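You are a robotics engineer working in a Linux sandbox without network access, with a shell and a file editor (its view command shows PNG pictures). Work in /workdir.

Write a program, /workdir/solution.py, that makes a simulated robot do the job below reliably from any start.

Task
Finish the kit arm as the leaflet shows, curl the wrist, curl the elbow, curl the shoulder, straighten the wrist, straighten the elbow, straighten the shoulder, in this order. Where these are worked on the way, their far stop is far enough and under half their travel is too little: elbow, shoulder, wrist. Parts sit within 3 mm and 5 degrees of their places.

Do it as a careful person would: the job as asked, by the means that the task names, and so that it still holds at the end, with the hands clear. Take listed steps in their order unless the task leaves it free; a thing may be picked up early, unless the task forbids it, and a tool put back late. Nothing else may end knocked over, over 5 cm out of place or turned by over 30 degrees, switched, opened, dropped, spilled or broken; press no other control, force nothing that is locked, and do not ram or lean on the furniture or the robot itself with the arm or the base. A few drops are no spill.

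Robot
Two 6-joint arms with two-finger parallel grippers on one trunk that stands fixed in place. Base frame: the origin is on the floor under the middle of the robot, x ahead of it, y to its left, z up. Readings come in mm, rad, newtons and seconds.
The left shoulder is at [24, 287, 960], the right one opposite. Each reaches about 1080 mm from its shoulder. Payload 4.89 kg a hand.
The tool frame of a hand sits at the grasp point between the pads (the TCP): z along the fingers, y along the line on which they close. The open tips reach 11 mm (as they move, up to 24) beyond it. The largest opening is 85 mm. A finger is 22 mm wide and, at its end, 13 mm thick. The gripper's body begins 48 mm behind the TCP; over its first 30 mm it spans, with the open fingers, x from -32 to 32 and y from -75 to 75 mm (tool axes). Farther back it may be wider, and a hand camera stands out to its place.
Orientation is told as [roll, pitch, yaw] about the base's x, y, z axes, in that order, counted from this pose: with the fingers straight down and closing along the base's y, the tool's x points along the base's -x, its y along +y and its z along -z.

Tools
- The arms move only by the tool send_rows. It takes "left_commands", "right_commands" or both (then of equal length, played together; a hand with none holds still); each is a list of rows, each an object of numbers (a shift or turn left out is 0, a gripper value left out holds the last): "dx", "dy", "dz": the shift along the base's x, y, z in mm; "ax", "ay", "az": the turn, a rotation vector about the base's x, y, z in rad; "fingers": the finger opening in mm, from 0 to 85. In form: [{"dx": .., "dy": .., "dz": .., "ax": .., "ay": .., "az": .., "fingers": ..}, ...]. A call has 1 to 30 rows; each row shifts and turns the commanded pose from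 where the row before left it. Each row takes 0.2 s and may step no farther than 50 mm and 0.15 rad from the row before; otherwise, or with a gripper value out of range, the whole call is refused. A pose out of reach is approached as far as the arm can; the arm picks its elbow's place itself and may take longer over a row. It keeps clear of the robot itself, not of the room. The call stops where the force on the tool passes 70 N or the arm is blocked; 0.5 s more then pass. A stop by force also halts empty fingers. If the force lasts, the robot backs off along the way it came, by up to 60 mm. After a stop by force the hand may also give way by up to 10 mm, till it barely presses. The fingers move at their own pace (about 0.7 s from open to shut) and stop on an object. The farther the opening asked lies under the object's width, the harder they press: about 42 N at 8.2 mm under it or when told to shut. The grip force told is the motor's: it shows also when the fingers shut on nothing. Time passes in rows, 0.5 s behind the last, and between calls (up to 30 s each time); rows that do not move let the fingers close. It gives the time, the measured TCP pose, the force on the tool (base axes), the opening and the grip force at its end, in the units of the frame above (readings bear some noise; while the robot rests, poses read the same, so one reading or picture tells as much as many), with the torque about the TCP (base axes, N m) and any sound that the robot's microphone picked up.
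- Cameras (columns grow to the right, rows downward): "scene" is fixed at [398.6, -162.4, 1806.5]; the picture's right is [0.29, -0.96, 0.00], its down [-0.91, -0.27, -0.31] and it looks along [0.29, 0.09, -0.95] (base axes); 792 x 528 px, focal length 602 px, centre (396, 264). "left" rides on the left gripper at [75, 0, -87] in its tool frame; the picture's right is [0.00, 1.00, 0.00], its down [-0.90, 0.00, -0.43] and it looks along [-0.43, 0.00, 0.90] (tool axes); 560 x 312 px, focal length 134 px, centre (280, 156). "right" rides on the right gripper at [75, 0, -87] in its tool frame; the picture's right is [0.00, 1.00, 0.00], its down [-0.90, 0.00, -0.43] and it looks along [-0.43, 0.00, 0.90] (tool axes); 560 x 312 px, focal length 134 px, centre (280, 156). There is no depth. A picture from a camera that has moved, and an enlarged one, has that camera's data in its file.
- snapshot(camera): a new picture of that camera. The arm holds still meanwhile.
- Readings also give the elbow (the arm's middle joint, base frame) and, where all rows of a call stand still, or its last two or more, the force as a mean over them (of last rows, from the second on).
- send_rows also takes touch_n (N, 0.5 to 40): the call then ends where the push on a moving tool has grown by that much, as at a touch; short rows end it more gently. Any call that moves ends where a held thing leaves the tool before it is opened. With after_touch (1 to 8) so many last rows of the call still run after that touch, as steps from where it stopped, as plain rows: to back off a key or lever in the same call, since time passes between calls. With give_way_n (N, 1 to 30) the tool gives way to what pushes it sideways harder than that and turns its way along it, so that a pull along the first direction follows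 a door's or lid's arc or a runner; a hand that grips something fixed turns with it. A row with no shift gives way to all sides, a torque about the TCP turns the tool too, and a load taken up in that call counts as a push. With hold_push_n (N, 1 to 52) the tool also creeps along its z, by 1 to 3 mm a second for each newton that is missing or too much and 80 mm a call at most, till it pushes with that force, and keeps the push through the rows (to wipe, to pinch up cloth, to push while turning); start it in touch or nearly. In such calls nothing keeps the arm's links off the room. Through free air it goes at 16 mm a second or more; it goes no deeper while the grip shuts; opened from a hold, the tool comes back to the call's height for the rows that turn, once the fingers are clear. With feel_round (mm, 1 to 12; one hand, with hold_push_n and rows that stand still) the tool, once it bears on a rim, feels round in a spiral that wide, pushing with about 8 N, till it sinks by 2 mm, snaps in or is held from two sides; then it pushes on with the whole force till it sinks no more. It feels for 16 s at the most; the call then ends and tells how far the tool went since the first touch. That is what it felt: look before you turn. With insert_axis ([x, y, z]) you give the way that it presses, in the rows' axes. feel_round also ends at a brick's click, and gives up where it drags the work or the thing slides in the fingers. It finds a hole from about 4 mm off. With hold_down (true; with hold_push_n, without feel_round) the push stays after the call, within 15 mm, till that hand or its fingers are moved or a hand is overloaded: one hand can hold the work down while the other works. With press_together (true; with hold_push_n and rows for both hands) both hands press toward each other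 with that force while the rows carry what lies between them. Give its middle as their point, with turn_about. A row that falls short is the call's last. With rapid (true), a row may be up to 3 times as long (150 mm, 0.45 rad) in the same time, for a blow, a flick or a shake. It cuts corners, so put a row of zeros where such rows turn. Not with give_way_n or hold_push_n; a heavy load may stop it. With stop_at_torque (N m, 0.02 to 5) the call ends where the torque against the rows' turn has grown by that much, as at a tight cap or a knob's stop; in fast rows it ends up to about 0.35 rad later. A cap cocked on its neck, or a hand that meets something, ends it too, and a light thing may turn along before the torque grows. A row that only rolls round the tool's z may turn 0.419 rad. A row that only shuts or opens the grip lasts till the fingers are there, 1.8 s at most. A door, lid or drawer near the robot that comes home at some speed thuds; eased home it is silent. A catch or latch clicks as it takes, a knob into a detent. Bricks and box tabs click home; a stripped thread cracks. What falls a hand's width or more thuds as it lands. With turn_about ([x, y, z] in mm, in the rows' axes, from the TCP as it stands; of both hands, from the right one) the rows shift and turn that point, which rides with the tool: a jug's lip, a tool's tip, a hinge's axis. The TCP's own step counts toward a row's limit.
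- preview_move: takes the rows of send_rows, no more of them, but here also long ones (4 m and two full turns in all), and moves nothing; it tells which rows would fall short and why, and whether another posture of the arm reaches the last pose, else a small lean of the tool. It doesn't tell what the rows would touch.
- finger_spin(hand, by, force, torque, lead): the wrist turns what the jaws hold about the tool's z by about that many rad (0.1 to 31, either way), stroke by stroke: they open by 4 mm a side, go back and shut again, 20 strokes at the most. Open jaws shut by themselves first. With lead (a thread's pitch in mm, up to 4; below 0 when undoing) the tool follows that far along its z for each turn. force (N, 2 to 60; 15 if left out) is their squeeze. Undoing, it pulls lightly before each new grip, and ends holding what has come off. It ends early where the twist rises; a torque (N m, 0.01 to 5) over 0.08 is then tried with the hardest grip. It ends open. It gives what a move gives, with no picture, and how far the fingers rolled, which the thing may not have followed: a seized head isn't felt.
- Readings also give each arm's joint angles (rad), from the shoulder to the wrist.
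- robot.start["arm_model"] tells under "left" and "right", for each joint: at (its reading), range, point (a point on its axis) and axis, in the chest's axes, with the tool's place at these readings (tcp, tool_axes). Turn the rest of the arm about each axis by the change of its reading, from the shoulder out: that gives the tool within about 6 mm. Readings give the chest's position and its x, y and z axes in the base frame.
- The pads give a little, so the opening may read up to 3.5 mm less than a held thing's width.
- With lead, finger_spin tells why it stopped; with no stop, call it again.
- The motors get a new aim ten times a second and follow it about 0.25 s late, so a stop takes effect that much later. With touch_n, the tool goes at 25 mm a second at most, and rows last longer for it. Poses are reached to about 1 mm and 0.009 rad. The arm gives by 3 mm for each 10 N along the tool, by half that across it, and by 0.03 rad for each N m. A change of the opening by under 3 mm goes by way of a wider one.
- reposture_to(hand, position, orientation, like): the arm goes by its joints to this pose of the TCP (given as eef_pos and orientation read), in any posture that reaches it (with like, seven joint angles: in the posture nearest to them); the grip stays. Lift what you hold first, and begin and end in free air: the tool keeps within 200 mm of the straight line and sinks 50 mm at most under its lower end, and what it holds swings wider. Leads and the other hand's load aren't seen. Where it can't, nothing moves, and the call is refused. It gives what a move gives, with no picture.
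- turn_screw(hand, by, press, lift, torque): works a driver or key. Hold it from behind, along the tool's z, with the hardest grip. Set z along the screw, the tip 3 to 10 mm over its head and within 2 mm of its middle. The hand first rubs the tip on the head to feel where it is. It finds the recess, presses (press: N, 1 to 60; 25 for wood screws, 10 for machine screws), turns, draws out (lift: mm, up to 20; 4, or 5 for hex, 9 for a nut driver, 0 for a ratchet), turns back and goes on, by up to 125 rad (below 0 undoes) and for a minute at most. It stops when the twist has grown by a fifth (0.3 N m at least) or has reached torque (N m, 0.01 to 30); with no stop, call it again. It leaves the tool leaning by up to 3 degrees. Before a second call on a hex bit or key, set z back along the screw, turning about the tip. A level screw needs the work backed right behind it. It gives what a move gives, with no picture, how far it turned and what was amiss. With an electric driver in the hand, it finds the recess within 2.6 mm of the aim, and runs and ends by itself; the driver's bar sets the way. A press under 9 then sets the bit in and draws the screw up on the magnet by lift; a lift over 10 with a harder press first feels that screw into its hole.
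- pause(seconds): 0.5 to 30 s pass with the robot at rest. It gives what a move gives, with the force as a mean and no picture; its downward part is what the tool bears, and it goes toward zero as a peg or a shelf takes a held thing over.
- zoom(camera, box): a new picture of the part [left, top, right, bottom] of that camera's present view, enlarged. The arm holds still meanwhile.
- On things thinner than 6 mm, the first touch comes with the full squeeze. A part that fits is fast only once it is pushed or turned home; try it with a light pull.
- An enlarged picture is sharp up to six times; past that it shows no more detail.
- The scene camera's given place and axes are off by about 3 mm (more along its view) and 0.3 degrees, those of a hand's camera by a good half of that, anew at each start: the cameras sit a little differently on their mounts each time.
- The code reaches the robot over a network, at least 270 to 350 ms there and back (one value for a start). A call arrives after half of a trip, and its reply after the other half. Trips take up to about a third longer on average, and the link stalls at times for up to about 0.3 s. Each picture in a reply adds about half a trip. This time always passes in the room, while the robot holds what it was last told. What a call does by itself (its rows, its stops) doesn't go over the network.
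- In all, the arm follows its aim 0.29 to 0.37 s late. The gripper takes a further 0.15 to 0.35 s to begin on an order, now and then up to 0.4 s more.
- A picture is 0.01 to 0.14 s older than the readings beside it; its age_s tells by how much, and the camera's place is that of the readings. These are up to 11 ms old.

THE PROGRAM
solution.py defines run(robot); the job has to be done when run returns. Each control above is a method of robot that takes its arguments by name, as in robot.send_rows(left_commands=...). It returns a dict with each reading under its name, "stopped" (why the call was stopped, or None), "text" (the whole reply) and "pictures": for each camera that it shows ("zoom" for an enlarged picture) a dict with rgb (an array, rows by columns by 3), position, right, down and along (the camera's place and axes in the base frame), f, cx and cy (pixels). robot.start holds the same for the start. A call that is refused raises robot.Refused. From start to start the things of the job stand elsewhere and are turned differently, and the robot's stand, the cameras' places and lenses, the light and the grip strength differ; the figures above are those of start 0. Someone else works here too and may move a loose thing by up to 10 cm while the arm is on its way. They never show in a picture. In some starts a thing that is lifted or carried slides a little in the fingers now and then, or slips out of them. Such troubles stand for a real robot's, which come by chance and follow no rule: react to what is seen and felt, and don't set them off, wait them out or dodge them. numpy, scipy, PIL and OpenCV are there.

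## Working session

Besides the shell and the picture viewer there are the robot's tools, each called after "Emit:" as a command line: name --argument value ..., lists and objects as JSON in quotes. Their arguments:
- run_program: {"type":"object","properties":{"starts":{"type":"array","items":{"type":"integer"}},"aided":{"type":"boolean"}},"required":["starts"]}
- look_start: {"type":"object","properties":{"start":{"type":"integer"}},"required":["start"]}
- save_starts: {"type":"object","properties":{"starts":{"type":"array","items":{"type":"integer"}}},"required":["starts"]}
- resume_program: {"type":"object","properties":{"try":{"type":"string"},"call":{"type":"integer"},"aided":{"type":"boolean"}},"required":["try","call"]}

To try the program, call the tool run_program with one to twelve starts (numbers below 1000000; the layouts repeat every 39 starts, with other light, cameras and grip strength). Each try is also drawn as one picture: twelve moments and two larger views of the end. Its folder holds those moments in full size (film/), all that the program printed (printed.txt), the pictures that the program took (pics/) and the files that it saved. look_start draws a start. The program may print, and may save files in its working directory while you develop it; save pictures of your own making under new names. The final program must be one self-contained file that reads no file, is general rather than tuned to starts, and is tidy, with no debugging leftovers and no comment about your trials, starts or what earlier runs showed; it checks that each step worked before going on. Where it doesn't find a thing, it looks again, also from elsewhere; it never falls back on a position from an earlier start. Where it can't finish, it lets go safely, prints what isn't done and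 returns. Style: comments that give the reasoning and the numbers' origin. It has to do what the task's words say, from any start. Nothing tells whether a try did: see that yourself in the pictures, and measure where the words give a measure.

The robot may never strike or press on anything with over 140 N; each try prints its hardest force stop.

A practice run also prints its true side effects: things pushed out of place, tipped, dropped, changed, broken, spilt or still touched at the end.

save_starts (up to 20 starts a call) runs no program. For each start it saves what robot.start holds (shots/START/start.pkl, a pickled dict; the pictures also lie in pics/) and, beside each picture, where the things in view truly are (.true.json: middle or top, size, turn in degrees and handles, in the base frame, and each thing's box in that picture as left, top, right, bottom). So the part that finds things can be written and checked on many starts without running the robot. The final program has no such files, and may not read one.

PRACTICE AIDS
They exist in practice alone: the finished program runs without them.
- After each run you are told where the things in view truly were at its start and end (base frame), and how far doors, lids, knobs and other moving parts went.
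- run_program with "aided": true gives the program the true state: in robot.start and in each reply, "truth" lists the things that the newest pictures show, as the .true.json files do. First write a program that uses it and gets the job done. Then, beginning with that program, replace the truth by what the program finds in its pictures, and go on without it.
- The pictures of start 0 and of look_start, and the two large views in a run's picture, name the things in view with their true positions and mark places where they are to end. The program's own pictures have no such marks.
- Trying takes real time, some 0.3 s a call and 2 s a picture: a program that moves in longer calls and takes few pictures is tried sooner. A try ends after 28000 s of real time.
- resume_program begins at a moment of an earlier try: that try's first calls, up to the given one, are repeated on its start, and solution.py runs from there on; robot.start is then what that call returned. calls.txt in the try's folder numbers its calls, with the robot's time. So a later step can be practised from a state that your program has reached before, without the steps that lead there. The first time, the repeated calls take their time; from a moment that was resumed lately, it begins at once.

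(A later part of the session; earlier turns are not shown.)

```bash
cd /workdir; cat src/c_vision.py src/c2_scan.py
```

```text
# ---------------------------------------------------------------- measuring in pictures

class Camera(Thing):
    """The fixed camera, or one that rides on a hand. Fitting corrects its pose."""

    def __init__(self, robot, name, hand=None):
        self.robot, self.name, self.lens = robot, name, robot.start["pictures"][name]
        place = shift(*self.lens["position"])
        place[:3, :3] = Rotation.from_matrix(np.array([self.lens[axis] for axis in ("right", "down", "along")]).T).as_matrix()
        # The places told with later pictures are not used: they lie up to 2 mm beside the hand's readings.
        super().__init__(None, inv(hand.pose) @ place if hand else place, hand)

    def look(self, points, margin=0.):
        """An enlarged picture that holds the points, with margin mm around them."""
        local = carry(inv(self.world()), points)
        depth = local[:, 2:].clip(20)
        size, focal = np.array(self.lens["rgb"].shape[1::-1], float), self.lens["f"]
        low, high = ([self.lens["cx"], self.lens["cy"]] + pick(focal * (local[:, :2] + pad) / depth, 0)
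                     for pick, pad in ((np.min, -margin), (np.max, margin)))
        half = size / 2 * ((high - low) / size).max().clip(1 / 6, 1)     # sharp up to six times
        middle = ((low + high) / 2).clip(half, size - half)
        box = [*map(float, middle - half), *map(float, middle + half)]
        return View(self.robot.call("zoom", camera=self.name, box=box)["pictures"]["zoom"], self)


class View:
    """A picture, with its camera and with where that camera's hand was when it was taken."""

    def __init__(self, picture, camera):
        self.rgb, self.camera, hand = picture["rgb"], camera, camera.parent
        self.focal, self.centre = picture["f"], np.array([picture["cx"], picture["cy"]])
        self.tool = hand.pose if hand else None
        self.screens = [Thing(hand_screen(hand.gap), hand.pose)] if hand else []
        # The power lifts the edges of dark parts; the blur takes the grain off.
        self.smooth = cv2.GaussianBlur(255 * (self.rgb.astype(np.float32) / 255) ** .8, (0, 0), .7)

    def eye(self):
        return self.camera.world(self)

    def project(self, points):
        """Pixels and depths of points of the base frame."""
        local = carry(inv(self.eye()), points)
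        depth = np.maximum(local[..., 2], 1.)
        return self.centre + self.focal * local[..., :2] / depth[..., None], depth

    def holds(self, pixels, border=4):
        return ((pixels > border) & (pixels < np.array(self.rgb.shape[1::-1]) - border)).all(-1)

    def off_centre(self, point):
        return abs(self.project(point)[0] / self.rgb.shape[1::-1] - .5).max()

    def edge_near(self, pixels, normals, reach):
        """Offset along each normal to the best edge within reach (pixels), and that edge's contrast."""
        steps = np.arange(-math.ceil(reach) - 2, math.ceil(reach) + 2.1, .5)
        profile = 0
        for aside in (-1.5, 0, 1.5):
            at = pixels[:, None] + steps[:, None] * normals[:, None] + aside * normals[:, None, ::-1] * [-1, 1]
            profile = profile + cv2.remap(self.smooth, (at - .5).astype(np.float32), None, cv2.INTER_CUBIC,
                                          borderMode=cv2.BORDER_REPLICATE) / 3
        slope = norm(profile[:, 2:] - profile[:, :-2], axis=2)
        before, here, after, steps = slope[:, :-2], slope[:, 1:-1], slope[:, 2:], steps[2:-2]
        merit = here * ((here > before) & (here >= after)) * np.exp(-.85 * (steps / reach) ** 2)
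        best = np.arange(len(pixels)), merit.argmax(1)
        bulge = np.minimum(before[best] - 2 * here[best] + after[best], -1e-6)
        offset = steps[best[1]] + np.clip(.25 * (before[best] - after[best]) / bulge, -.25, .25)
        return offset, np.where(merit[best] > 0, here[best], 0)


class Edges:
    """The edges of one thing that a view should show, each paired with the nearest edge in the picture."""

    def __init__(self, thing, view, others, reach):
        self.thing, self.view = thing, view
        shape, pose, eye = thing.shape, thing.world(view), view.eye()
        points = carry(pose, shape.points)
        pixels, depth = view.project(points)
        seen = view.holds(pixels) & (depth > 20) & shape.edges_seen(carry(inv(pose), eye[:3, 3]))
        for other in others + (view.screens if thing.screened else []):
            if other is not thing and seen.any():
                back = inv(other.world(view))
                seen[seen] = ~other.shape.hides(carry(back, eye[:3, 3]), carry(back, points[seen]))
        self.count = int(seen.sum())
        if not self.count:
            return
        self.points, pixels, depth = points[seen], pixels[seen], depth[seen]
        along = view.project(self.points + .01 * shape.tangents[seen] @ pose[:3, :3].T)[0] - pixels
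        self.normals = along[:, ::-1] * [1, -1] / (norm(along, axis=1)[:, None] + 1e-12)
        self.scale = view.focal / np.median(depth)                    # pixels per mm
        self.reach = max(1.5, reach * self.scale)
        self.offsets, contrast = view.edge_near(pixels, self.normals, self.reach)
        self.lengths = shape.weights[seen]
        self.trust = contrast ** 2 / (contrast ** 2 + 12 ** 2)        # grain reaches about 5 grey levels
        slant = ((pixels - view.centre) * self.normals).sum(1, keepdims=True)
        self.slopes = np.hstack([self.normals * view.focal, -slant]) @ eye[:3, :3].T / depth[:, None]

    def rates(self, free):
        """Pixels that each edge moves along its normal, per shift and turn of a thing about its own axes."""
        sign = int(self.thing.rides_on(free)) - int(self.view.camera is free)
        pose = free.world(self.view)
        spin = np.cross(self.points - pose[:3, 3], self.slopes)
        return sign * np.hstack([self.slopes @ pose[:3, :3], spin @ pose[:3, :3]])


def find_edges(things, views, others, reach):
    found = [Edges(thing, view, [*things, *others], reach) for view in views for thing in things]
    return [edges for edges in found if edges.count]


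def borne(found, within):
    """The length of the edges that the pictures bear out within so many mm (or a pixel)."""
    return sum((e.lengths * e.trust * (abs(e.offsets) < max(1, within * e.scale))).sum() for e in found)


def support(found, within):
    return borne(found, within) / (sum(e.lengths.sum() for e in found) + 10)


def evidence(thing, views, others):
    """How many more edges are borne out with the thing than without it, as a share of its own.

    Its edges may well coincide with those of what it covers, so its own support alone can mislead.
    """
    both, without = (find_edges(things, views, [], .4) for things in ([thing, *others], others))
    return (borne(both, .3) - borne(without, .3)) / (sum(e.lengths.sum() for e in both if e.thing is thing) + 10)


def choose(thing, poses, views, things, others=(), costs=0.):
    """Puts the thing at that one of the poses where the edges of all things are best borne out."""
    def merit(pose):
        thing.pose = pose
        found = find_edges(things, views, others, 2.)
        return support(found, .7) + support(found, 1.5)

    thing.pose = poses[np.argmax(np.array([merit(pose) for pose in poses]) - costs)]


def fit(things, views, free, others=(), reach=2.):
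    """Moves the free things until the edges of all things lie on those in the pictures.

    free tells for a thing or camera how far it may be off, along (mm) and about (degrees) its own
    axes; 0 holds it. The others only hide edges. reach (mm) is how far edges are looked for at first.
    Returns the support of the first thing: 0.5 to 0.85 where it is there, under 0.4 where it is not.
    """
    stiffness = 1 / (np.concatenate([np.multiply(s, [1, 1, 1, DEG, DEG, DEG]) for s in free.values()]) + 1e-6) ** 2
    gone = np.zeros(len(stiffness))
    for reach in [reach * .7 ** k for k in range(12) if reach * .7 ** k > .4] + [.4, .4]:
        found = find_edges(things, views, others, reach)
        if not found:
            break
        rates = np.vstack([np.hstack([edges.rates(thing) for thing in free]) for edges in found])
        offsets = np.concatenate([edges.offsets for edges in found])
        weights = np.concatenate([edges.trust * edges.lengths for edges in found])
        slack = np.concatenate([np.full(edges.count, max(.5, edges.reach / 4)) for edges in found])
        step = np.zeros_like(gone)
        for _ in range(6):
            # Cauchy weights let edges that belong to something else fall out. Neighbouring
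            # samples err together, so ten of them count as one.
            weighted = rates.T * (weights / (slack ** 2 + (offsets - rates @ step) ** 2) / 10)
            step = np.linalg.solve(weighted @ rates + np.diag(stiffness), weighted @ offsets - stiffness * gone)
        gone += step
        for thing, (x, y, z, *spin) in zip(free, step.reshape(-1, 6)):
            thing.pose = thing.pose @ shift(x, y, z) @ turn(*spin)
    return support([edges for edges in found if edges.thing is things[0]], .3)


# ---------------------------------------------------------------- searching in pictures

def likeness(rgb, colour):
    """How much each pixel looks like the colour (0 to 1). Glare pales a colour but keeps its hue."""
    rgb, colour = np.asarray(rgb, np.float32), np.array(colour, np.float32)
    grey = rgb.mean(-1)
    tint, wanted = (rgb - grey[..., None]) / (grey[..., None] + 20), colour - colour.mean()
    strength = norm(tint, axis=-1)
    if norm(wanted) > 1:
        hue = tint @ wanted / norm(wanted) / (strength + 1e-6)
        return ((hue - .75) / .2).clip(0, 1) * (strength / .3).clip(0, 1)
    shade = (grey - 75) / 40 if colour[0] > 128 else (115 - grey) / 40
    return shade.clip(0, 1) * (2 - strength / .2).clip(0, 1)


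def coloured(part, view):
    """How much the picture shows the part's colour where the part is taken to be (0 to 1)."""
    pixels = view.project(carry(part.world(), (part.shape.box + part.shape.middle) / 2))[0]
    columns, rows = pixels[view.holds(pixels)].astype(int).T
    return likeness(view.rgb[rows, columns], part.colour).sum() / len(pixels)


def flat_map(views, frame, cells, cell, colour, known):
    """Lays views from one eye flat on the frame's x-y plane.

    Returns 9 layers: how clearly an edge runs in each of 8 directions (below 0: it runs across),
    and the likeness to the colour. Edges that the known things account for are left out.
    """
    grid = np.stack(np.meshgrid(np.arange(cells[0]), np.arange(cells[1]), [0], indexing="ij"), -1)[:, :, 0]
    points = carry(frame, grid * cell)
    layers = np.zeros((9, *cells), np.float32)
    for view in views:
        pixels, depth = view.project(points)
        inside = view.holds(pixels, 5)
        if not inside.any():
            continue
        blur = .35 * cell * view.focal / np.median(depth[inside])
        flat = cv2.remap(cv2.GaussianBlur(view.smooth, (0, 0), blur), (pixels - .5).astype(np.float32), None,
                         cv2.INTER_LINEAR, borderMode=cv2.BORDER_REPLICATE)
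        dx, dy = (cv2.Sobel(flat, -1, *order) / 8 for order in ((0, 1), (1, 0)))
        # Doubled angles make an edge count the same whichever side is the brighter one.
        run = -((dx + 1j * dy) ** 2).sum(2) / ((dx * dx + dy * dy).sum(2) + 2.5 ** 2)
        layers[:8, inside] = (run[inside] * np.exp(-1j * np.arange(8) * math.pi / 4)[:, None]).real
        layers[8, inside] = likeness(255 * (flat[inside] / 255) ** 1.25, colour)
    eye = carry(inv(frame), views[0].eye()[:3, 3])
    explained = np.zeros(cells, np.uint8)
    for thing in known:
        spots = np.rint(outline(thing.shape, inv(frame) @ thing.world(), eye)[0] / cell).astype(int)
        explained[tuple(spots[((spots >= 0) & (spots < cells)).all(1)].T)] = 1
    layers[:8] *= 1 - cv2.dilate(explained, np.ones((5, 5), np.uint8))
    return layers


def outline(shape, pose, eye):
    """Where the shape's edges fall on the plane z = 0, seen from the eye, and their layers in a flat map."""
    seen = shape.edges_seen(carry(inv(pose), eye))
    rays = carry(pose, [shape.points[seen], shape.points[seen] + .01 * shape.tangents[seen]]) - eye
    spots, beside = eye[:2] - eye[2] * rays[..., :2] / np.minimum(rays[..., 2:], -1)
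    return spots, np.rint(np.arctan2(*(beside - spots).T[::-1]) * 8 / math.pi).astype(int) % 8


def scan(views, frame, area, shape, rests, colour, known=(), cell=1.):
    """Slides the shape over the area ((x from, to), (y from, to)) of the frame's x-y plane.

    It is tried in each of the rests at every turn. Returns the 8 best matches as (score, pose).
    """
    radius = norm(shape.size) / 2
    level = min(shape.size[2] / 2, 26)
    rim = math.ceil(2 * radius / cell)
    low, span = np.array(area)[:, 0], np.diff(area)[:, 0]
    corner = frame @ shift(*(low - rim * cell), level)
    inner = np.ceil(span / cell).astype(int)
    layers = flat_map(views, corner, tuple(inner + 2 * rim), cell, colour, known)
    eye = carry(inv(corner), views[0].eye()[:3, 3])
    # One template serves as far as the changing line of sight shifts its top by 2 cells;
    # turns are so close that its far corner is off by as much.
    tiles = np.ceil(inner / (4 * eye[2] / level)).astype(int)
    tile = -(-inner // tiles)
    layers = np.pad(layers, ((0, 0), (0, tiles[0]), (0, tiles[1])))
    windows = np.lib.stride_tricks.sliding_window_view(layers, tile, (1, 2))
    turns = np.linspace(0, 2 * math.pi, max(24, round(math.pi * radius / 2 / cell / 2) * 2), endpoint=False)
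    matches = []
    for first in itertools.product(*(rim + np.arange(n) * size for n, size in zip(tiles, tile))):
        centre = np.array(first) + tile // 2
        for rest, angle in itertools.product(rests, turns):
            pose = shift(*centre * cell, -level) @ turn(z=angle) @ rest
            spots, runs = outline(shape, pose, eye)
            some = slice(None, None, len(spots) // 120 + 1)
            spots, runs = spots[some] / cell - centre, runs[some]
            middle, count = spots.mean(0), len(spots)
            rings = [middle + scale * (spots[::4] - middle) for scale in (.7, 1.6)]
            rows, columns = (np.rint(np.vstack([spots, *rings])).astype(int).clip(-rim, rim - 1) + first).T
            inside, outside = np.split(windows[8, rows[count:], columns[count:]], 2)
            edges = windows[runs, rows[:count], columns[:count]]
            # Print and borders offer many long lines that run one way, so the weaker of the
            # template's two directions counts most.
            lengthwise = (runs - np.bincount(runs).argmax() + 1) % 8 < 3
            weaker = np.min([edges[way].mean(0) for way in (lengthwise, ~lengthwise) if way.any()], 0)
            score = .7 * weaker + .3 * edges.mean(0) + .3 * (inside - .3 * outside).mean(0)
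            best = np.unravel_index(score.argmax(), score.shape)
            matches.append((score[best], corner @ moved(pose, [*(best - tile // 2) * cell, 0])))
    distinct = []
    for score, pose in sorted(matches, key=lambda match: -match[0]):
        if len(distinct) < 8 and not any(near(pose, other, 10 * cell, .5) for _, other in distinct):
            distinct.append((score, pose))
    return distinct


def changes(old, new, height):
    """The points at that height where two pictures of the fixed camera differ, the largest patch first."""
    gain = np.median((old.smooth + 1) / (new.smooth + 1), (0, 1))
    differs = abs(cv2.GaussianBlur(old.smooth - gain * new.smooth, (0, 0), 1.2)).max(2) > 10     # grain stays under 5
    patches = cv2.morphologyEx(differs.astype(np.uint8), cv2.MORPH_CLOSE, np.ones((5, 5), np.uint8))
    _, _, sizes, middles = cv2.connectedComponentsWithStats(patches)
    order = [k + 1 for k in np.argsort(-sizes[1:, cv2.CC_STAT_AREA]) if sizes[k + 1, cv2.CC_STAT_AREA] > 25]
    eye = new.eye()
    rays = np.c_[(middles[order] - new.centre) / new.focal, np.ones(len(order))] @ eye[:3, :3].T
    return eye[:3, 3] + rays * (height - eye[2, 3]) / rays[:, 2:]
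```

```bash
cd /workdir; cat src/d_arm.py src/e_hand.py src/f_plan.py
```

```text
# ---------------------------------------------------------------- the robot's body
# Link lengths and joint ranges are those of robot.start["arm_model"]; the ranges are cut by
# 0.1 rad or more, and joint 5 keeps off 0 and pi, where the wrist would have to flip.
JOINT_LOW = np.array([-2.8, -1.5, .25, -1., .25, -2.95])
JOINT_HIGH = np.array([2.8, 1.8, 2.7, 4.6, 2.8, 2.95])
# Balls that cover an arm: 4 on the upper arm, 8 on the forearm, 10 on the wrist.
ARM_RADII = np.array([65] * 5 + [55] + [50] * 4 + [62] * 4 + [54] * 4 + [50] * 2 + [44] * 2, float)
DESK_HEIGHT = 740.         # a usual desk; only where the search for the kit begins


def tip_reach(gap):
    """How far the finger tips stand beyond the TCP: they swing on 57.5 mm links, 11 mm when open."""
    return math.sqrt(57.5 ** 2 - (gap / 2 - 5.7) ** 2) - 33


def posture(side, poses):
    """Joint angles and the centres of the arm's balls at each tool pose (side: left 1, right -1).

    This is the posture that the robot starts in and keeps: elbow up, wrist ahead of the forearm.
    """
    def dot(a, b):
        return (a * b).sum(-1)

    poses = np.reshape(poses, (-1, 4, 4))
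    base, up = np.array([60., 420 * side, 960]), np.array([0., 0, 1])
    tool_x, tool_z = poses[:, :3, 0], poses[:, :3, 2]
    wrist = poses[:, :3, 3] - 242 * tool_z - base
    heading = np.arctan2(wrist[:, 1], wrist[:, 0]) + side * np.arcsin((134 / norm(wrist[:, :2], axis=1)).clip(0, 1))
    ahead = np.stack([np.cos(heading), np.sin(heading), 0 * heading], 1)
    inward = side * np.cross(ahead, up)
    link = side * np.cross(inward, tool_z)
    link /= norm(link, axis=1)[:, None] + 1e-9
    knee = wrist - 100 * link
    end = knee - 134 * inward
    bend = np.arccos(((dot(end, end) - 425 ** 2 - 392 ** 2) / (2 * 425 * 392)).clip(-1, 1))
    lean = np.arctan2(dot(end, ahead), end[:, 2]) - np.arctan2(392 * np.sin(bend), 425 + 392 * np.cos(bend))
    elbow = 425 * (np.sin(lean)[:, None] * ahead + np.cos(lean)[:, None] * up)
    joints = np.stack([-side * heading, lean, bend, lean + bend - np.arctan2(-link[:, 2], dot(link, ahead)),
                       np.arccos(dot(tool_z, inward).clip(-1, 1)),
                       side * np.arctan2(dot(np.cross(link, tool_x), tool_z), -dot(link, tool_x))], 1)
    balls = ([138 * inward + k / 3 * elbow for k in range(4)] + [elbow + k / 6 * (end - elbow) for k in range(7)]
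             + [end - 30 * inward, end + 67 * inward, knee, knee - 25 * link, knee + 50 * link]
             + [wrist + k * tool_z for k in (0, -25, 40, 70, 100, 120)])
    return joints, base + np.stack(balls, 1)


def joint_room(joints):
    """How far (rad) the joint nearest to its limit is from it; below 0 the pose is out of reach."""
    return np.minimum(joints - JOINT_LOW, JOINT_HIGH - joints).min(-1)


def hand_balls(gap):
    """Balls (x, y, z, radius in the tool frame) that cover a hand; on the fingers they are points."""
    tip, inner = tip_reach(gap), gap / 2
    half = [(x, inner + y, tip - z, 0) for x in (-11, 11) for y in (0, 13) for z in (0, 5, 11, 18, 26, 35)]
    half += [(x, inner + y, tip, 0) for x in (-5.5, 0, 5.5) for y in (0, 6.5, 13)]
    half += [(x, inner + 6.5, tip, 0) for x in (-11, 11)]
    # The inner link swings with the finger; the outer one stays spread even when the hand is shut.
    inner_link = np.linspace((7, inner + 7.5, tip - 44.3, 8), (12, 13.2, -77.5, 10), 6)
    outer_link = np.linspace((6, 68.5, -41, 9), (6, 62.5, -88, 9), 5)
    half += [(s * x, y, z, r) for x, y, z, r in (*inner_link, *outer_link) for s in (-1, 1)]
    half += [(0, inner + 16, tip - 47, 10), (0, inner + 25.5, tip - 51, 10)]                 # the finger's heel
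    half += [(0, 10, -68, 23), (0, 22, -87, 25), (0, 48, -83, 13)]                          # palm
    rest = [(82, 0, -100, 26), (55, 0, -115, 18), (-41, 0, -95, 23), (-41, 0, -112, 23)]    # camera, mount, plug
    return np.array(half + [(x, -y, z, r) for x, y, z, r in half] + rest, float)


def parking_place(side, lens):
    """A pose where the arm is out of the other one's way and out of the scene camera's sight of the table."""
    eye, along = np.array(lens["position"]), np.array(lens["along"])
    middle = eye + along * (DESK_HEIGHT - eye[2]) / along[2]
    rays = np.array([middle + (x, y, 0) for x, y in itertools.product(range(-250, 251, 50), repeat=2)]) - eye
    rays /= norm(rays, axis=1)[:, None]

    def hidden(pose):
        balls = hand_balls(85)
        centres = np.vstack([posture(side, pose)[1][0], carry(pose, balls[:, :3])]) - eye
        return (norm(np.cross(rays[:, None], centres), axis=2) < np.r_[ARM_RADII, balls[:, 3]]).any(1).sum() // 4

    places = (300, 410, 1200), (220, 270, 1200), (300, 300, 1300), (220, 600, 1200)
    return min((moved(FINGERS_DOWN, [x, y * side, z]) for x, y, z in places), key=hidden)


def hand_screen(gap):
    """What the fingers and their links hide from the hand's own camera."""
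    tip = tip_reach(gap)
    return Shape([solid for s in (-1, 1) for solid in (
        block(0, s * (gap / 2 + 6.7), 23.5, 15, tip - 45, tip + .7),
        block(0, s * (gap / 2 + 16), 40, 36, tip - 52, tip - 36) + block(0, s * 35, 42, 70, -90, -89),
        block(0, s * 66, 28, 22, -97, -34))], spacing=50)


def finger_ends(gap):
    """The fingers as the hand's camera sees them: 22 mm wide with 5 mm corners, 1.6 mm of rubber on 5.1 of metal."""
    tip = tip_reach(gap) - .33
    rim = [(s * (6 + 5 * math.cos(a)), tip - 5 + 5 * math.sin(a))
           for s in (-1, 1) for a in np.linspace(0, math.pi / 2, 5)] + [(-11, tip - 37.4), (11, tip - 37.4)]
    return Shape([[(x, s * (gap / 2 + y), z) for x, z in rim for y in layer]
                  for s in (-1, 1) for layer in ((.07, 1.6), (1.6, 6.7))], spacing=1.4)


class Robot:
    """The robot's controls, and a count of the catches that hold: one more for a snap, one less for a pop."""

    def __init__(self, controls):
        self.controls, self.start, self.catches = controls, controls.start, 0

    def call(self, control, **arguments):
        try:
            reply = getattr(self.controls, control)(**arguments)
        except self.controls.Refused as refusal:
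            raise Trouble(f"{control} was refused: {refusal}") from refusal
        heard = " ".join(re.findall("heard:.*", reply["text"]))
        self.catches += heard.count("snap") - heard.count("pop")
        return reply


class Hand:
    """One arm: what it last read, what it was last told, and what it holds."""

    def __init__(self, robot, name):
        self.robot, self.name, self.side = robot, name, 1 if name == "left" else -1
        self.read(robot.start)
        self.aim = self.pose            # rows add up on the commanded pose, not on the measured one
        self.camera = Camera(robot, name, self)
        self.kit_pose = None            # as this hand measures it; the two hands differ by up to 3 mm
        self.load, self.opening = None, 85.          # the part it holds, and the gap that lets it go
        self.park = parking_place(self.side, robot.start["pictures"]["scene"])
        self.other_park = parking_place(-self.side, robot.start["pictures"]["scene"])

    def world(self, view=None):
        return view.tool if view else self.pose

    def read(self, reply):
        self.pose = np.eye(4)
        self.pose[:3, :3] = Rotation.from_euler("xyz", reply[self.name + "_orientation"]).as_matrix()
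        self.pose = moved(self.pose @ FINGERS_DOWN, reply[self.name + "_eef_pos"])
        self.gap = min(max(reply[self.name + "_finger_gap"], 0.), 85.)
        self.force = np.array(reply[self.name + "_wrist_force"])

    def send(self, poses, fingers=None, **options):
        """One row to each of the poses. Returns why the robot stopped early, or None."""
        for first in range(0, len(poses), 30):
            stretch = [self.aim, *poses[first:first + 30]]
            rows = [dict(zip(("dx", "dy", "dz", "ax", "ay", "az"), map(float, np.concatenate(step_between(a, b)))))
                    for a, b in zip(stretch, stretch[1:])]
            if fingers is not None:
                rows[0]["fingers"] = float(fingers)
            reply = self.robot.call("send_rows", **{self.name + "_commands": rows}, **options)
            self.read(reply)
            self.aim = stretch[-1]
            if reply["stopped"]:
                self.aim = self.pose
                return reply["stopped"]
        return None

    def follow(self, poses, **options):
        """Like send, for a move that should meet nothing."""
        stopped = self.send(poses, **options)
        if stopped:
            raise Trouble(f"the {self.name} hand was stopped: {stopped}")
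        if not near(self.pose, self.aim, 12, .08):
            raise Trouble(f"the {self.name} hand fell short of its aim")

    def go(self, goal, stride=20., **options):
        self.follow(line(self.aim, goal, stride), **options)

    def set_fingers(self, gap):
        self.send([self.aim] * 3, fingers=min(gap, 85))

    def holds(self):
        """Whether anything is left between the fingers once they have had time to shut."""
        self.set_fingers(0)
        return self.gap > 4

    def settle(self, goal):
        """The arm comes to rest up to 3 mm and 0.01 rad from its aim; this aims off by as much.

        Each move brings a new error of some 0.5 mm, so it is no use to ask for less.
        """
        for _ in range(5):
            way, spin = step_between(self.pose, goal)
            if abs(way).max() < .6 and norm(spin) < .008:
                break
            aim = turn(*spin * (norm(spin) > .004)) @ self.aim
            aim[:3, 3] = self.aim[:3, 3] + .7 * way
            self.go(aim)


# ---------------------------------------------------------------- planning

Grip = namedtuple("Grip", "hand pose width opening")     # pose: of the tool, in the gripped thing's frame
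TRAVEL_ROOM = 12.      # mm kept on the way; the arm strays by up to 5 and cuts corners
FINGER_ROOM = .6       # mm kept by the fingers at a grip, where the hand is placed to 0.4
CRUISE = 62.           # mm over the table: above the tallest loose part, wherever it may have been pushed
OVERSHOOT = 4 * DEG    # pads and arm give by some 3 degrees, so the hand aims this far past a joint's stop
STAND_OFF = 55.        # mm from which a grip is approached and to which the hand withdraws
BACK = shift(z=-STAND_OFF)


def clearance(hand, poses, gap, things, load=None):
    """The least distance (mm) of hand, load and arm from the things and from the robot, at each pose.

    The other arm is taken to be parked. A pose out of reach gives -99.
    """
    poses = np.reshape(poses, (-1, 4, 4))
    joints, arm = posture(hand.side, poses)
    least = np.full(len(poses), -99.)
    able = joint_room(joints) > 0
    if not able.any():
        return least
    poses, arm = poses[able], arm[able]
    balls = hand_balls(gap)
    if load is not None:
        balls = np.vstack([balls, np.c_[load, np.zeros(len(load))]])
    body = balls[:, 3] > 0
    tool = balls[:, :3] @ poses[:, :3, :3].transpose(0, 2, 1) + poses[:, None, :3, 3]
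    # Beyond the fingers' ends the model is rougher and errors are larger: 3 mm more, 8 for the arm.
    centres = np.concatenate([tool, arm[:, 4:]], 1)
    radii = np.broadcast_to(np.r_[balls[:, 3] + 3 * body, ARM_RADII[4:] + 8], centres.shape[:2])
    gaps = [thing.shape.distance(carry(inv(thing.world()), centres), radii).min(1) - thing.doubt for thing in things]
    gaps.append(TRUNK.distance(centres, radii).min(1))

    def apart(a, a_radii, b, b_radii):
        return (norm(a[:, :, None] - b[:, None], axis=3) - a_radii[:, None] - b_radii).min((1, 2))

    other = np.concatenate([posture(-hand.side, hand.other_park)[1], [carry(hand.other_park, [[0, 0, -60]])]], 1)
    outer = np.r_[body, np.ones(len(ARM_RADII) - 4, bool)]
    gaps.append(apart(centres[:, outer], radii[0, outer], other, np.r_[ARM_RADII, 110]))
    gaps.append(apart(tool[:, body], balls[body, 3], arm[:, :13], ARM_RADII[:13] - 15))
    least[able] = np.min(gaps, 0)
    return least


def sweep(hand, a, b, stride):
    """A straight way from a to b. The tool rolls the long way round if joint 6 would pass its end."""
    poses = line(a, b, stride)
    end = np.unwrap(posture(hand.side, [a, *poses])[0][:, 5])[-1]
    if abs(end) < math.pi:
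        return poses
    roll = step_between(a, b)[1] @ b[:3, 2] - hand.side * math.copysign(2 * math.pi, end)
    unrolled = b @ turn(z=-roll)
    poses = line(a, unrolled, stride, fewest=math.ceil((norm(step_between(a, unrolled)[1]) + abs(roll)) / .13))
    return [pose @ turn(z=roll * (k + 1) / len(poses)) for k, pose in enumerate(poses)]


def route(hand, start, goal, gaps, things, load=None):
    """The corners of a short clear way, or None.

    Ways grow from both ends through poses strewn over the straight line, the least detour first.
    A short way is also a low one, so what slips out of the fingers does not fall far.
    """
    def room(poses):
        return np.min([clearance(hand, poses, gap, things, load) for gap in gaps], 0)

    def apart(poses, other):
        return norm(np.array(poses)[..., :3, 3] - other[:3, 3], axis=-1)

    def fits(poses):
        # An end may be closer to something than a way should be; the way then draws off from it.
        need = np.minimum(*(least + apart(poses, end) / 10 for end, least in zip((start, goal), tightest)))
        return room(poses) > need.clip(None, TRAVEL_ROOM)

    def clear(a, b):
        poses = sweep(hand, a, b, 12)
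        return fits(poses[len(poses) // 2 % 5::5]).all() and fits(poses).all()

    tightest = room([start, goal]).clip(-8) - 1
    if clear(start, goal):
        return [start, goal]
    dice, straight = np.random.default_rng(0), [start, *sweep(hand, start, goal, 12)]
    spots = []
    for size in np.geomspace(20, 260, 250):
        pose = straight[round((len(straight) - 1) * min(max(dice.uniform(-.4, 1.4), 0), 1))]
        x, y, z = dice.normal(0, .8 * size, 3)
        spots.append(moved(pose @ turn(*dice.normal(0, size / 1500, 3)), [x, y, abs(z)]))
    trees = [[start]], [[goal]]
    for spot in sorted(itertools.compress(spots, fits(spots)), key=lambda spot: apart([start, goal], spot).sum()):
        halves = []
        for tree in trees:
            closest = np.argsort(apart([way[-1] for way in tree], spot))[:2]
            halves.append(next((tree[k] + [spot] for k in sorted({0, *closest}) if clear(tree[k][-1], spot)), None))
            if halves[-1]:
                tree.append(halves[-1])
        if all(halves):
            way = halves[0] + halves[1][-2::-1]
            for k in range(len(way) - 2, 0, -1):     # corners that are not needed go
                if clear(way[k - 1], way[k + 1]):
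                    del way[k]
            return way
    return None


def part_grips(part):
    """All grips on a part as (cost, width, pose): across it or lengthwise, at any tilt about that line.

    hold is how far the part's grip point lies inside the rim of the pads. A tilted pad gets a
    better hold on a flat part with its corner, so it may also be set aside.
    """
    grips = []
    for axis, tilt, flip in itertools.product((0, 1), range(-180, 180, 10), (0, 1)):
        width = part.shape.size[1 - axis]
        way = shift(z=part.grip_height) @ turn(z=axis * math.pi / 2) @ turn(y=tilt * DEG) @ FINGERS_DOWN
        for hold in (12, 9, 7, 5, 4):
            for aside in {0, max(11 - hold, 0), -max(11 - hold, 0)} if tilt else {0}:
                pose = way @ shift(aside, 0, hold - tip_reach(width)) @ turn(z=flip * math.pi)
                grips.append((5 / hold + .6 * axis + .4 * (aside != 0), width, pose))
    return grips


def plan_transfer(hands, part, goals, things, slack):
    """The best grip that takes the part to one of the goals (cost, pose), with that goal; or None.

    hands holds (cost, hand). The fingers open by slack mm more than the part's width.
    """
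    here, options = part.world(), []
    grip_costs, widths, poses = map(np.array, zip(*part.grips))
    for (hand_cost, hand), (goal_cost, goal) in itertools.product(hands, goals):
        ends = np.array([here @ poses, goal @ poses])
        tilts = np.arccos(-ends[..., 2, 2].clip(-1, 1))
        # The pads have to close about level, or one of them would meet the table first.
        usable = np.flatnonzero((tilts.max(0) < 62 * DEG) & (abs(ends[..., 2, 1]).max(0) < .45))
        if len(usable):
            ends = [moved(end[usable], [0, 0, up]) for end in ends for up in (0, 30)]
            room = np.min([joint_room(posture(hand.side, end)[0]) for end in ends], 0)
            costs = (grip_costs + tilts.sum(0))[usable] + hand_cost + goal_cost + 5 * (.3 - room).clip(0)
            options += [(cost, Grip(hand, poses[k], widths[k], min(widths[k] + slack, 85)), goal)
                        for cost, k in zip(costs[room > 0], usable[room > 0])]
    close_by = [thing for thing in things if thing.shape is not NEIGHBOURS]
    verdicts = {}

    def clear(grip, place):
        key = grip.hand, grip.pose.tobytes(), place.tobytes()
        if key not in verdicts:
            pose = place @ grip.pose
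            verdicts[key] = all(clearance(grip.hand, poses, gap, close_by).min() > FINGER_ROOM for gap, poses in (
                (grip.width, pose), (grip.opening, [pose, *line(pose, pose @ BACK, 8)]),
                (grip.width, line(pose, part.over(place) @ grip.pose, 8))))
        return verdicts[key]

    options = (option[1:] for option in sorted(options, key=lambda option: option[0]))
    options = ((grip, goal) for grip, goal in options if clear(grip, here) and clear(grip, goal))
    for grip, goal in itertools.islice(options, 12):
        ends = part.over(here) @ grip.pose, part.over(goal) @ grip.pose
        if route(grip.hand, *ends, [grip.width], things, carry(inv(grip.pose), part.shape.box)):
            return grip, goal
    return None


def plan_push(hands, part, things):
    """The best way to set the finger tips on top of a part, one toward each of its ends; or None."""
    (height, gap), options = part.top, []
    for (cost, hand), side, tilt in itertools.product(hands, (-1, 1), range(-40, 41, 10)):
        # Tilted tips bear with their round corners: 5 mm in radius, and 6 mm off the tool's axis.
        pose = (shift(z=height + 5) @ turn(z=side * math.pi / 2) @ turn(y=tilt * DEG) @ FINGERS_DOWN
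                @ shift(6 * np.sign(tilt), 0, 5 - tip_reach(gap)))
        tool = part.world() @ pose
        if clearance(hand, [tool, *line(tool, tool @ BACK, 8)], 30, things).min() > 2:
            room = joint_room(posture(hand.side, tool)[0])[0]
            options.append((cost + abs(tilt) / 25 + 5 * max(.3 - room, 0), Grip(hand, pose, gap, 30)))
    return min(options, key=lambda option: option[0])[1] if options else None


def plan_bend(hands, link, goal, things):
    """The best grip for turning a link toward the goal angle, with the angle that it gets to; or None.

    Pads on the link's front and back steer its angle best. Pads on its sides let it swivel by a few
    degrees, but that grip can come from above where the other would bring the wrist down to the table.
    """
    start = link.angle
    angles = np.linspace(start, goal, math.ceil(abs(goal - start) / (7 * DEG)) + 1)
    others = [thing for thing in things if thing is not link]
    options = []
    for (hand_cost, hand), axis, hold in itertools.product(hands, (0, 1), (10, 2)):
        width = link.widths[axis]
        poses = np.array([shift(z=link.grip_height) @ turn(z=axis * math.pi / 2) @ turn(y=tilt * DEG) @ FINGERS_DOWN
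                          @ shift(z=hold - tip_reach(width)) @ turn(z=flip)
                          for tilt in range(-170, 181, 10) for flip in (0, math.pi)])
        least, last = np.full(len(poses), .3), None
        for angle in angles:
            link.angle = angle
            tool = link.world() @ poses
            joints, gaps = posture(hand.side, tool)[0], clearance(hand, tool, width, others)
            going = gaps > 1.5
            if last is not None:
                going &= abs(joints - last).max(1) < .6      # no joint has to jump or swing wide
            poses, tool, last = poses[going], tool[going], joints[going]
            least = np.min([least[going], joint_room(last), gaps[going] / 12], 0)    # 0.3 rad are worth 3.6 mm
            free = np.ones(len(poses), bool)                 # whether the open hand can come and go here
            for back, room in (0, 2), (STAND_OFF, 8), (15, 2), (35, 2):
                free[free] = clearance(hand, tool[free] @ shift(z=-back), width + 16, things) > room
            if angle == goal:
                link.angle = goal + math.copysign(OVERSHOOT, goal - start)
                free[free] = clearance(hand, link.world() @ poses[free], width, others) > -2
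            if angle == start:
                poses, last, least = poses[free], last[free], least[free]
            else:
                left = abs(goal - angle) / abs(goal - start)
                options += [(hand_cost + axis + 1 / hold + 2 * (left > 0) + 4 * left - 4 * least[n],
                             Grip(hand, poses[n], width, width + 16), angle) for n in np.flatnonzero(free)]
    link.angle = start
    return min(options, key=lambda option: option[0])[1:] if options else None


def vantage(hand, point, distance, heading, lean, things):
    """A clear pose from which the hand's camera sees the point about so; or None.

    heading is the way the camera faces; with no lean the fingers point straight down. The point
    lies 17 degrees off the tool's axis, where the open fingers hide nothing of what is around it.
    """
    sight = hand.camera.pose[:3, 3] + distance * np.array([-math.sin(17 * DEG), 0, math.cos(17 * DEG)])
    changes = sorted(itertools.product(np.arange(-9, 9) * 20 * DEG, np.arange(-2, 4) * 12 * DEG, (0, 70, 140)),
                     key=lambda change: abs(change[0]) + 2 * abs(change[1]) + change[2] / 90)
    poses = [shift(*point) @ turn(z=heading + more) @ turn(y=-lean - tilt) @ FINGERS_DOWN @ shift(*-sight)
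             @ shift(z=-back) for more, tilt, back in changes]
    usable = clearance(hand, poses, 85, things) > TRAVEL_ROOM + 3
    usable &= joint_room(posture(hand.side, poses)[0]) > .05
    return next(itertools.compress(poses, usable), None)
```

```bash
cd /workdir; cat src/t_dev.py; cat dev/sim.py; cat dev/lg.sh dev/snap.py dev/tr.py
```

```text
# ======== development wrapper (not part of the final program)
import pickle, time, sys, traceback, io
LOG=[None]; TRUTH={}; CLOCK=[0,0]; NOV=[0]; JOB=[None]; LAST={}
NAMES={'battery':'green battery pack','servo board':'black servo board','receiver':'red receiver stick','claw servo':'purple claw servo','claw':'white claw'}
def log(*a):
    if LOG[0] is None: LOG[0]=open('log.txt','w')
    print(f'[{CLOCK[1]} {CLOCK[0]:.0f}s]',*a,file=LOG[0],flush=True)
def fmt(T): return ' '.join(f'{v:.1f}' for v in T[:3,3])+' | '+' '.join(f'{v:.1f}' for v in Rotation.from_matrix(T[:3,:3]).as_rotvec(degrees=True))
def versus(p):
    t=TRUTH.get(NAMES.get(getattr(p,'name','')))
    if not t: return ''
    W=p.world(); m=carry(W,p.shape.middle); y=math.degrees(math.atan2(W[1,0],W[0,0]))
    return f"err {np.round(m-t['centre'],1)} yaw {((y-t['yaw']+90)%180-90):.1f} tilt {math.degrees(math.acos(np.clip(W[2,2],-1,1))):.0f}/{t.get('tilt')}"
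def overlay(view,things,tag):
    im=(255*(view.rgb/255.)**.7).astype(np.uint8); k=840/im.shape[1]; im=cv2.resize(im,None,fx=k,fy=k,interpolation=cv2.INTER_CUBIC)
    for t in things:
        e=Edges(t,view,list(things),.4)
        if not e.count: continue
        for q,o,w in zip(view.project(e.points)[0],e.offsets,e.trust):
            x,y=(q*k).astype(int); im[y:y+2,x:x+2]=(0,255,0) if abs(o)<max(1,.3*e.scale) and w>.2 else (255,0,0) if w>.2 else (0,0,255)
    cv2.putText(im,f'{NOV[0]} {tag}',(5,20),0,.6,(255,255,0),2)
    cv2.imwrite(f'ov_{NOV[0]:03d}.jpg',im[...,::-1]); NOV[0]+=1
class Spy:
    def __init__(s,r): s.r=r; s.start=r.start; s.Refused=r.Refused
    def __getattr__(s,n):
        def call(**k):
            r=getattr(s.r,n)(**k); CLOCK[1]+=1; CLOCK[0]=r.get('t',CLOCK[0])
            for t in r.get('truth',[]): TRUTH[t['name']]=t
            if n=='send_rows':
                h='left' if 'left_commands' in k else 'right'; rows=k[h+'_commands']
                extra=[l for l in r['text'].split('\n') if not l.startswith(('t:','left_','right_','chest','left joints','right joints','truth'))]
                log('    .',h[0],len(rows),{a:b for a,b in k.items() if 'commands' not in a} or '',rows[0].get('fingers',''),r[h+'_eef_pos'],'F',r[h+'_wrist_force'],'T',r[h+'_ft_torque'],'gap',r[h+'_finger_gap'],r[h+'_grip_force'],r['stopped'] or '',' '.join(extra)[:200])
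            return r
        return call
SHAPES={k:v for k,v in list(globals().items()) if isinstance(v,Shape)}
class Pk(pickle.Pickler):
    def persistent_id(s,o):
        if isinstance(o,Shape):
            for k,v in SHAPES.items():
                if v is o: return k
        if isinstance(o,type) and globals().get(o.__name__) is o and o.__module__==Thing.__module__: return o.__name__
        if isinstance(o,(Spy,Robot)): return 'robot'
        if isinstance(o,list) and len(o)>500: return 'list'
        if isinstance(o,dict) and 'cx' in o: return 'lens'
        if isinstance(o,np.ndarray) and o.dtype==np.float32 and o.ndim==3: return 'smooth'
def snap(tag,*objs):
    try:
        with open(f'snap_{CLOCK[1]:03d}_{tag}.pkl','wb') as f: Pk(f).dump(objs)
    except Exception as e: log('snap failed',repr(e)[:100])
_look=Camera.look
def look(s,*a):
    v=_look(s,*a); LAST['views']=LAST.get('views',[])+[v]; return v
Camera.look=look
_fit=fit
def fit(things,views,free,others=(),reach=2.):
    r=_fit(things,views,free,others,reach); LAST['share']=r; LAST['things']=things; return r
_ev=evidence
def evidence(*a):
    LAST['ev']=_ev(*a); return LAST['ev']
_col=coloured
def coloured(*a):
    LAST['col']=_col(*a); return LAST['col']
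_search=Job.search
def search(s,part,views,area,rests,*a,**k):
    t=time.time(); r=_search(s,part,views,area,rests,*a,**k)
    if k.get('keep')!=2: log('  search',part.name,f'{time.time()-t:.1f}s',[(round(float(m),2),*carry(s.kit.pose@p,part.shape.middle).round().astype(int).tolist(),round(float(p[2,2]),1)) for m,p in r[:4]],'true',TRUTH.get(NAMES[part.name],{}).get('centre'))
    return r
Job.search=search
def wrap(name,after,draw=False):
    f=getattr(Job,name)
    def g(s,*a,**k):
        LAST['views']=[]; t=time.process_time(); mine=LAST['views']; r=err=None; n0=NOV[0]; before=[(x,x.pose,x.parent) for x in [s.kit,s.hand.camera,*s.links,*s.parts]]
        try:
            r=f(s,*a,**k); return r
        except Exception as e:
            err=e; raise
        finally:
            try:
                if draw and LAST['views']:
                    things=s.seen()+[p for p in [s.hand.load,*a] if isinstance(p,Part) and p not in s.seen()]
                    things=list(dict.fromkeys(things+[t for t in LAST.get('things',[]) if not t.screened]))
                    for v in LAST['views'][-6:]: overlay(v,things,name+' '+' '.join(getattr(x,'name','') for x in a if hasattr(x,'name')))
                    snap(name,LAST['views'],things,s.kit,s.hand,before,s.parts,s.links,a,dict(TRUTH),getattr(s,'backdrop',None) if name in('locate','changed_areas') else None)
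                    LAST['views']=[]
                log(name,*[x.name for x in a if hasattr(x,'name')],'->',f'FAIL {err!r}' if err else '',after(s,r,*a) if not(err and not draw) else '',f'share {LAST.get("share",0):.2f} ov{n0}-{NOV[0]-1}' if draw else '',f'cpu {time.process_time()-t:.0f}')
            except Exception: log(traceback.format_exc())
    setattr(Job,name,g)
def kit_text(s,*a):
    t=TRUTH.get('shoulder'); return f"kit {fmt(s.kit.pose)} true {t and t['pivot']} cam {np.round(s.hand.camera.pose[:3,3],1)}"
def plan_text(s,r,part):
    g=r[0]; tl=[round(math.degrees(math.acos(np.clip(-(T@g.pose)[2,2],-1,1)))) for T in (part.world(),r[1])]
    hold=(inv(g.pose)@shift(z=part.grip_height))[:3,3]
    return f"{g.hand.name} w{g.width:.0f}/{g.opening:.0f} t{tl} h{tip_reach(g.width)-hold[2]:.1f}/{hold[0]:.0f}{' REGRIP' if r[2] is None else ''}"
def angles(s,*a): return 'angles '+' '.join(f"{l.angle/DEG:.1f}/{TRUTH.get(l.name,{}).get('now')}" for l in s.links)
wrap('find_kit',kit_text,True); wrap('survey',kit_text,True)
wrap('take_stock',lambda s,r:'; '.join(f'{p.name} {p.known} {versus(p)}' for p in s.parts),True)
wrap('changed_areas',lambda s,r:str([carry(s.kit.pose,[*np.mean(a,1),0])[:2].round().tolist() for _,a in r]),True)
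wrap('inspect',lambda s,r,p,*a:f'{r} {versus(p)} col {LAST.pop("col",0):.2f}',True); wrap('locate',lambda s,r,p:versus(p),True)
wrap('confirm',lambda s,r,p:f'{r} {versus(p)}',True); wrap('plan',plan_text)
wrap('push_home',lambda s,r,p:f'catches {s.robot.catches}'); wrap('check_parts',lambda s,r:str(r))
wrap('pick_up',lambda s,r,p,g:LAST.update(held=p.pose) or f'gap {s.hand.gap}')
wrap('measure_load',lambda s,r,*a:f"moved {fmt(inv(LAST['held'])@s.hand.load.pose)} {versus(s.hand.load)} {angles(s)} kit {fmt(s.kit.pose)}",True)
wrap('lower_in',lambda s,r,p,seat:f'{r} at {fmt(inv(seat)@p.world())} catches {s.robot.catches}')
wrap('check_seat',lambda s,r,p,c:f'{r} at {fmt(inv(min(p.seats,key=lambda q:norm(q-p.pose)))@p.pose)} {versus(p)} ev {LAST.get("ev",0):.2f}',True)
wrap('measure_arm',angles,True); wrap('swing',angles); wrap('free_hand',lambda *a:''); wrap('set_down',lambda *a:'')
_pb=plan_bend
def plan_bend(hands,link,goal,things):
    r=_pb(hands,link,goal,things)
    if r: log(f"  bend plan {link.name} {r[0].hand.name} w{r[0].width:.0f} to {r[1]/DEG:.0f} z={np.round(r[0].pose[:3,2],2)}")
    return r
_print=print
def print(*a,**k):
    if 'file' not in k: log('PRINT',*a)
    _print(*a,**k)
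_run=run
def run(robot):
    for t in robot.start.get('truth',[]): TRUTH[t['name']]=t
    t=time.time()
    try: _run(Spy(robot))
    except Exception: log(traceback.format_exc()); raise
    finally: log(f'real {time.time()-t:.0f} cpu {time.process_time():.0f}')
"""offline planner test: perfect robot, vision replaced by truth"""
import pickle,sys,json,time,warnings
warnings.simplefilter('ignore')
sys.path.insert(0,'/workdir/dev')
from data import source
exec(source('a_frames','b_shapes','c_vision','c2_scan','d_arm','e_hand','f_plan','g_job'))
NAMES=['green battery pack','black servo board','red receiver stick','purple claw servo','white claw']
def load(k):
    s=pickle.load(open(f'/workdir/shots/{k}/start.pkl','rb')); t={}
    import glob
    for f in glob.glob(f'/workdir/shots/{k}/pics/*.true.json'):
        for x in json.load(open(f))['things']: t[x['name']]=x
    return s,t
class Fake:
    class Refused(Exception): pass
    def __init__(s,start):
        s.start=start; s.r=dict(start); s.t=0; s.calls=0; s.job=None; s.minroom=9
    def send_rows(s,left_commands=None,right_commands=None,**o):
        n='left' if left_commands else 'right'; rows=left_commands or right_commands
        assert len(rows)<=30
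        R=Rotation.from_euler('xyz',s.r[n+'_orientation']); p=np.array(s.r[n+'_eef_pos'],float); r=dict(s.r); qs=[]
        for w in rows:
            d=np.array([w['dx'],w['dy'],w['dz']]); a=np.array([w['ax'],w['ay'],w['az']])
            assert norm(d)<=50 and norm(a)<=.15,(d,a)
            p=p+d; R=Rotation.from_rotvec(a)*R
            T=np.eye(4); T[:3,:3]=R.as_matrix(); T=moved(T@FINGERS_DOWN,p); qs.append(posture(1 if n=='left' else -1,T)[0][0])
            if 'fingers' in w: r[n+'_finger_gap']=max(w['fingers'],s.job.width)
            s.t+=max(.2,norm(d)/25 if 'touch_n' in o else 0)
        qs=np.array(qs)
        if joint_room(qs).min()<-.05: print('  !! joint limit',[f.name for f in __import__('traceback').extract_stack()][-7:-1],joint_room(qs).round(2),joint_room(qs).min(),qs[joint_room(qs).argmin()].round(2))
        if len(qs)>1 and abs(np.diff(qs,axis=0)).max()>.45: print('  !! joint jump',abs(np.diff(qs,axis=0)).max(0).round(2))
        s.t+=1; s.calls+=1
        r[n+'_eef_pos']=p; r[n+'_orientation']=R.as_euler('xyz'); r['stopped']=None; r['text']=''; s.r=r; return r
class SJob(Job):
    def find_kit(s):
        sh=s.truth['shoulder']; s.kit.pose=shift(*sh['pivot'][:2],742)@turn(z=math.atan2(sh['axis'][1],sh['axis'][0])); s.park_both()
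    def take_stock(s):
        for p,n in zip(s.parts,NAMES):
            t=s.truth[n]; p.pose=shift(*t['centre'][:2],742)@turn(z=t['yaw']*DEG); p.attach(s.kit); p.known=True
    def survey(s):
        for distance, heading in (300, 0), (190, 70 * DEG), (190, -70 * DEG):
            s.stand_before([-10, 85, 10], distance, heading, hands=[s.hand])
        s.hand.surveyed=True
    def confirm(s,p): return True
    def measure_load(s,*a): pass
    def press_home(s,part,seat):
        s.hand.go(seat@inv(part.pose)); part.fast=part.catch; return True
    def check_seat(s,part,cam):
        part.attach(part.host); return part.is_home()
    def measure_arm(s):
        riders = [thing for thing in s.seen() if thing.rides_on(s.links[0])]
        points = np.vstack([thing.corners() for thing in riders])
        middle = carry(inv(s.kit.pose), (points.min(0) + points.max(0)) / 2)
        s.stand_before(middle, 300, lean=45 * DEG)
    def plan(s,part):
        r=Job.plan(s,part); g=r[0]; s.width=g.width
        tl=[round(math.degrees(math.acos(np.clip(-(T@g.pose)[2,2],-1,1)))) for T in (part.world(),r[1])]
        hold=(inv(g.pose)@shift(z=part.grip_height))[:3,3]
        e=f"{part.name}:{g.hand.name[0]} w{g.width:.0f} t{tl} h{tip_reach(g.width)-hold[2]:.0f}/{hold[0]:.0f}{' REGRIP' if r[2] is None else ''}"
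        if e not in s.log[-1:]: s.log.append(e)
        return r
    def set_down(s,part,goal):
        s.travel(part.over(goal)@inv(part.pose)); s.hand.go(goal@inv(part.pose)); s.let_go()
_route=route
def route(*a):
    t=time.time(); r=_route(*a); t=time.time()-t
    if not r or t>8: print(f'  route {t:.1f}s',r and [T[:3,3].round().tolist() for T in r],'' if r else [T[:3,3].round().tolist() for T in a[1:3]])
    return r
_pb=plan_bend
def plan_bend(hands,link,goal,things):
    r=_pb(hands,link,goal,things)
    if r: JOB.width=r[0].width
    if r: JOB.log.append(f"{link.name[:2]}:{r[0].hand.name[0]} w{r[0].width:.0f} {r[1]/DEG:.0f}")
    return r
if __name__=='__main__':
  for k in eval(sys.argv[1]):
    st,t=load(k); rb=Fake(st); JOB=j=SJob(rb); rb.job=j; j.truth=t; j.log=[]; j.width=0; t0=time.time()
    print('==',k,t['shoulder']['pivot'],t['shoulder']['axis'])
    try: j.work()
    except (Trouble,KeyError) as e: print('  FAILED',repr(e))
    print('  ','; '.join(j.log)); print(f'   robot {rb.t:.0f}s calls {rb.calls} cpu {time.time()-t0:.0f}')
#!/bin/bash
# lg.sh RUNGLOB [all]
for d in /workdir/runs/$1*; do echo "== $d"; if [ -n "$2" ]; then cut -c1-260 $d/log.txt; else grep -v '^\[[0-9 s]*\]     \.' $d/log.txt | cut -c1-300; fi; done
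import pickle,sys,glob,time,warnings
warnings.simplefilter('ignore')
sys.path.insert(0,'/workdir/dev')
from data import source
from view import mont
exec(source('a_frames','b_shapes','c_vision','c2_scan','d_arm','e_hand','f_plan','g_job'))
class Un(pickle.Unpickler):
    def persistent_load(s,k):
        return None if k in('robot','list','lens','smooth') else globals()[k]
def load(f):
    o=Un(open(f,'rb')).load()
    for v in o[0]: v.smooth=cv2.GaussianBlur(255*(v.rgb.astype(np.float32)/255)**.8,(0,0),.7)
    return o
def fmt(T): return ' '.join(f'{v:.1f}' for v in T[:3,3])+' | '+' '.join(f'{v:.2f}' for v in Rotation.from_matrix(T[:3,:3]).as_rotvec(degrees=True))
def overlay(view,things,tag='',w=840):
    im=(255*(view.rgb/255.)**.7).astype(np.uint8); k=w/im.shape[1]; im=cv2.resize(im,None,fx=k,fy=k,interpolation=cv2.INTER_CUBIC)
    for t in things:
        e=Edges(t,view,list(things),.4)
        if not e.count: continue
        for q,o,wt in zip(view.project(e.points)[0],e.offsets,e.trust):
            x,y=(q*k).astype(int); im[y:y+2,x:x+2]=(0,255,0) if abs(o)<max(1,.3*e.scale) and wt>.2 else (255,0,0) if wt>.2 else (0,0,255)
    cv2.putText(im,tag,(5,20),0,.6,(255,255,0),2)
    return im
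import json,os
def old_load(f):
    """snapshots whose views were not stored"""
    d=os.path.dirname(f); n=int(os.path.basename(f).split('_')[1])
    views,things,kit,hand=Un(open(f,'rb')).load()
    zs=[int(l.split()[0]) for l in open(d+'/calls.txt') if 'zoom' in l]; fs=sorted(glob.glob(d+'/pics/*zoom.png'))
    sel=[p for z,p in zip(zs,fs) if z<=n][-len(views):]; out=[]; p0=hand.pose
    for p in sel:
        j=json.load(open(p[:-3]+'json')); j['rgb']=cv2.imread(p)[...,::-1].copy()
        hand.pose=Camera.told_place(j)@inv(hand.camera.told); out.append(View(j,hand.camera))
    hand.pose=p0
    return out,things,kit,hand
exec(open('/workdir/dev/snap.py').read())
d=glob.glob('/workdir/runs/'+sys.argv[1])[0]
names=sys.argv[2].split(',')
for f in sorted(glob.glob(d+'/snap_*.pkl')):
    o=Un(open(f,'rb')).load(); T=o[8]
    print(os.path.basename(f)[5:-4].ljust(22),' | '.join(f"{np.round(t['centre']).astype(int).tolist()} y{t.get('yaw')} t{t.get('tilt')}" for n in names for k,t in T.items() if n in k and 'centre' in t))
```

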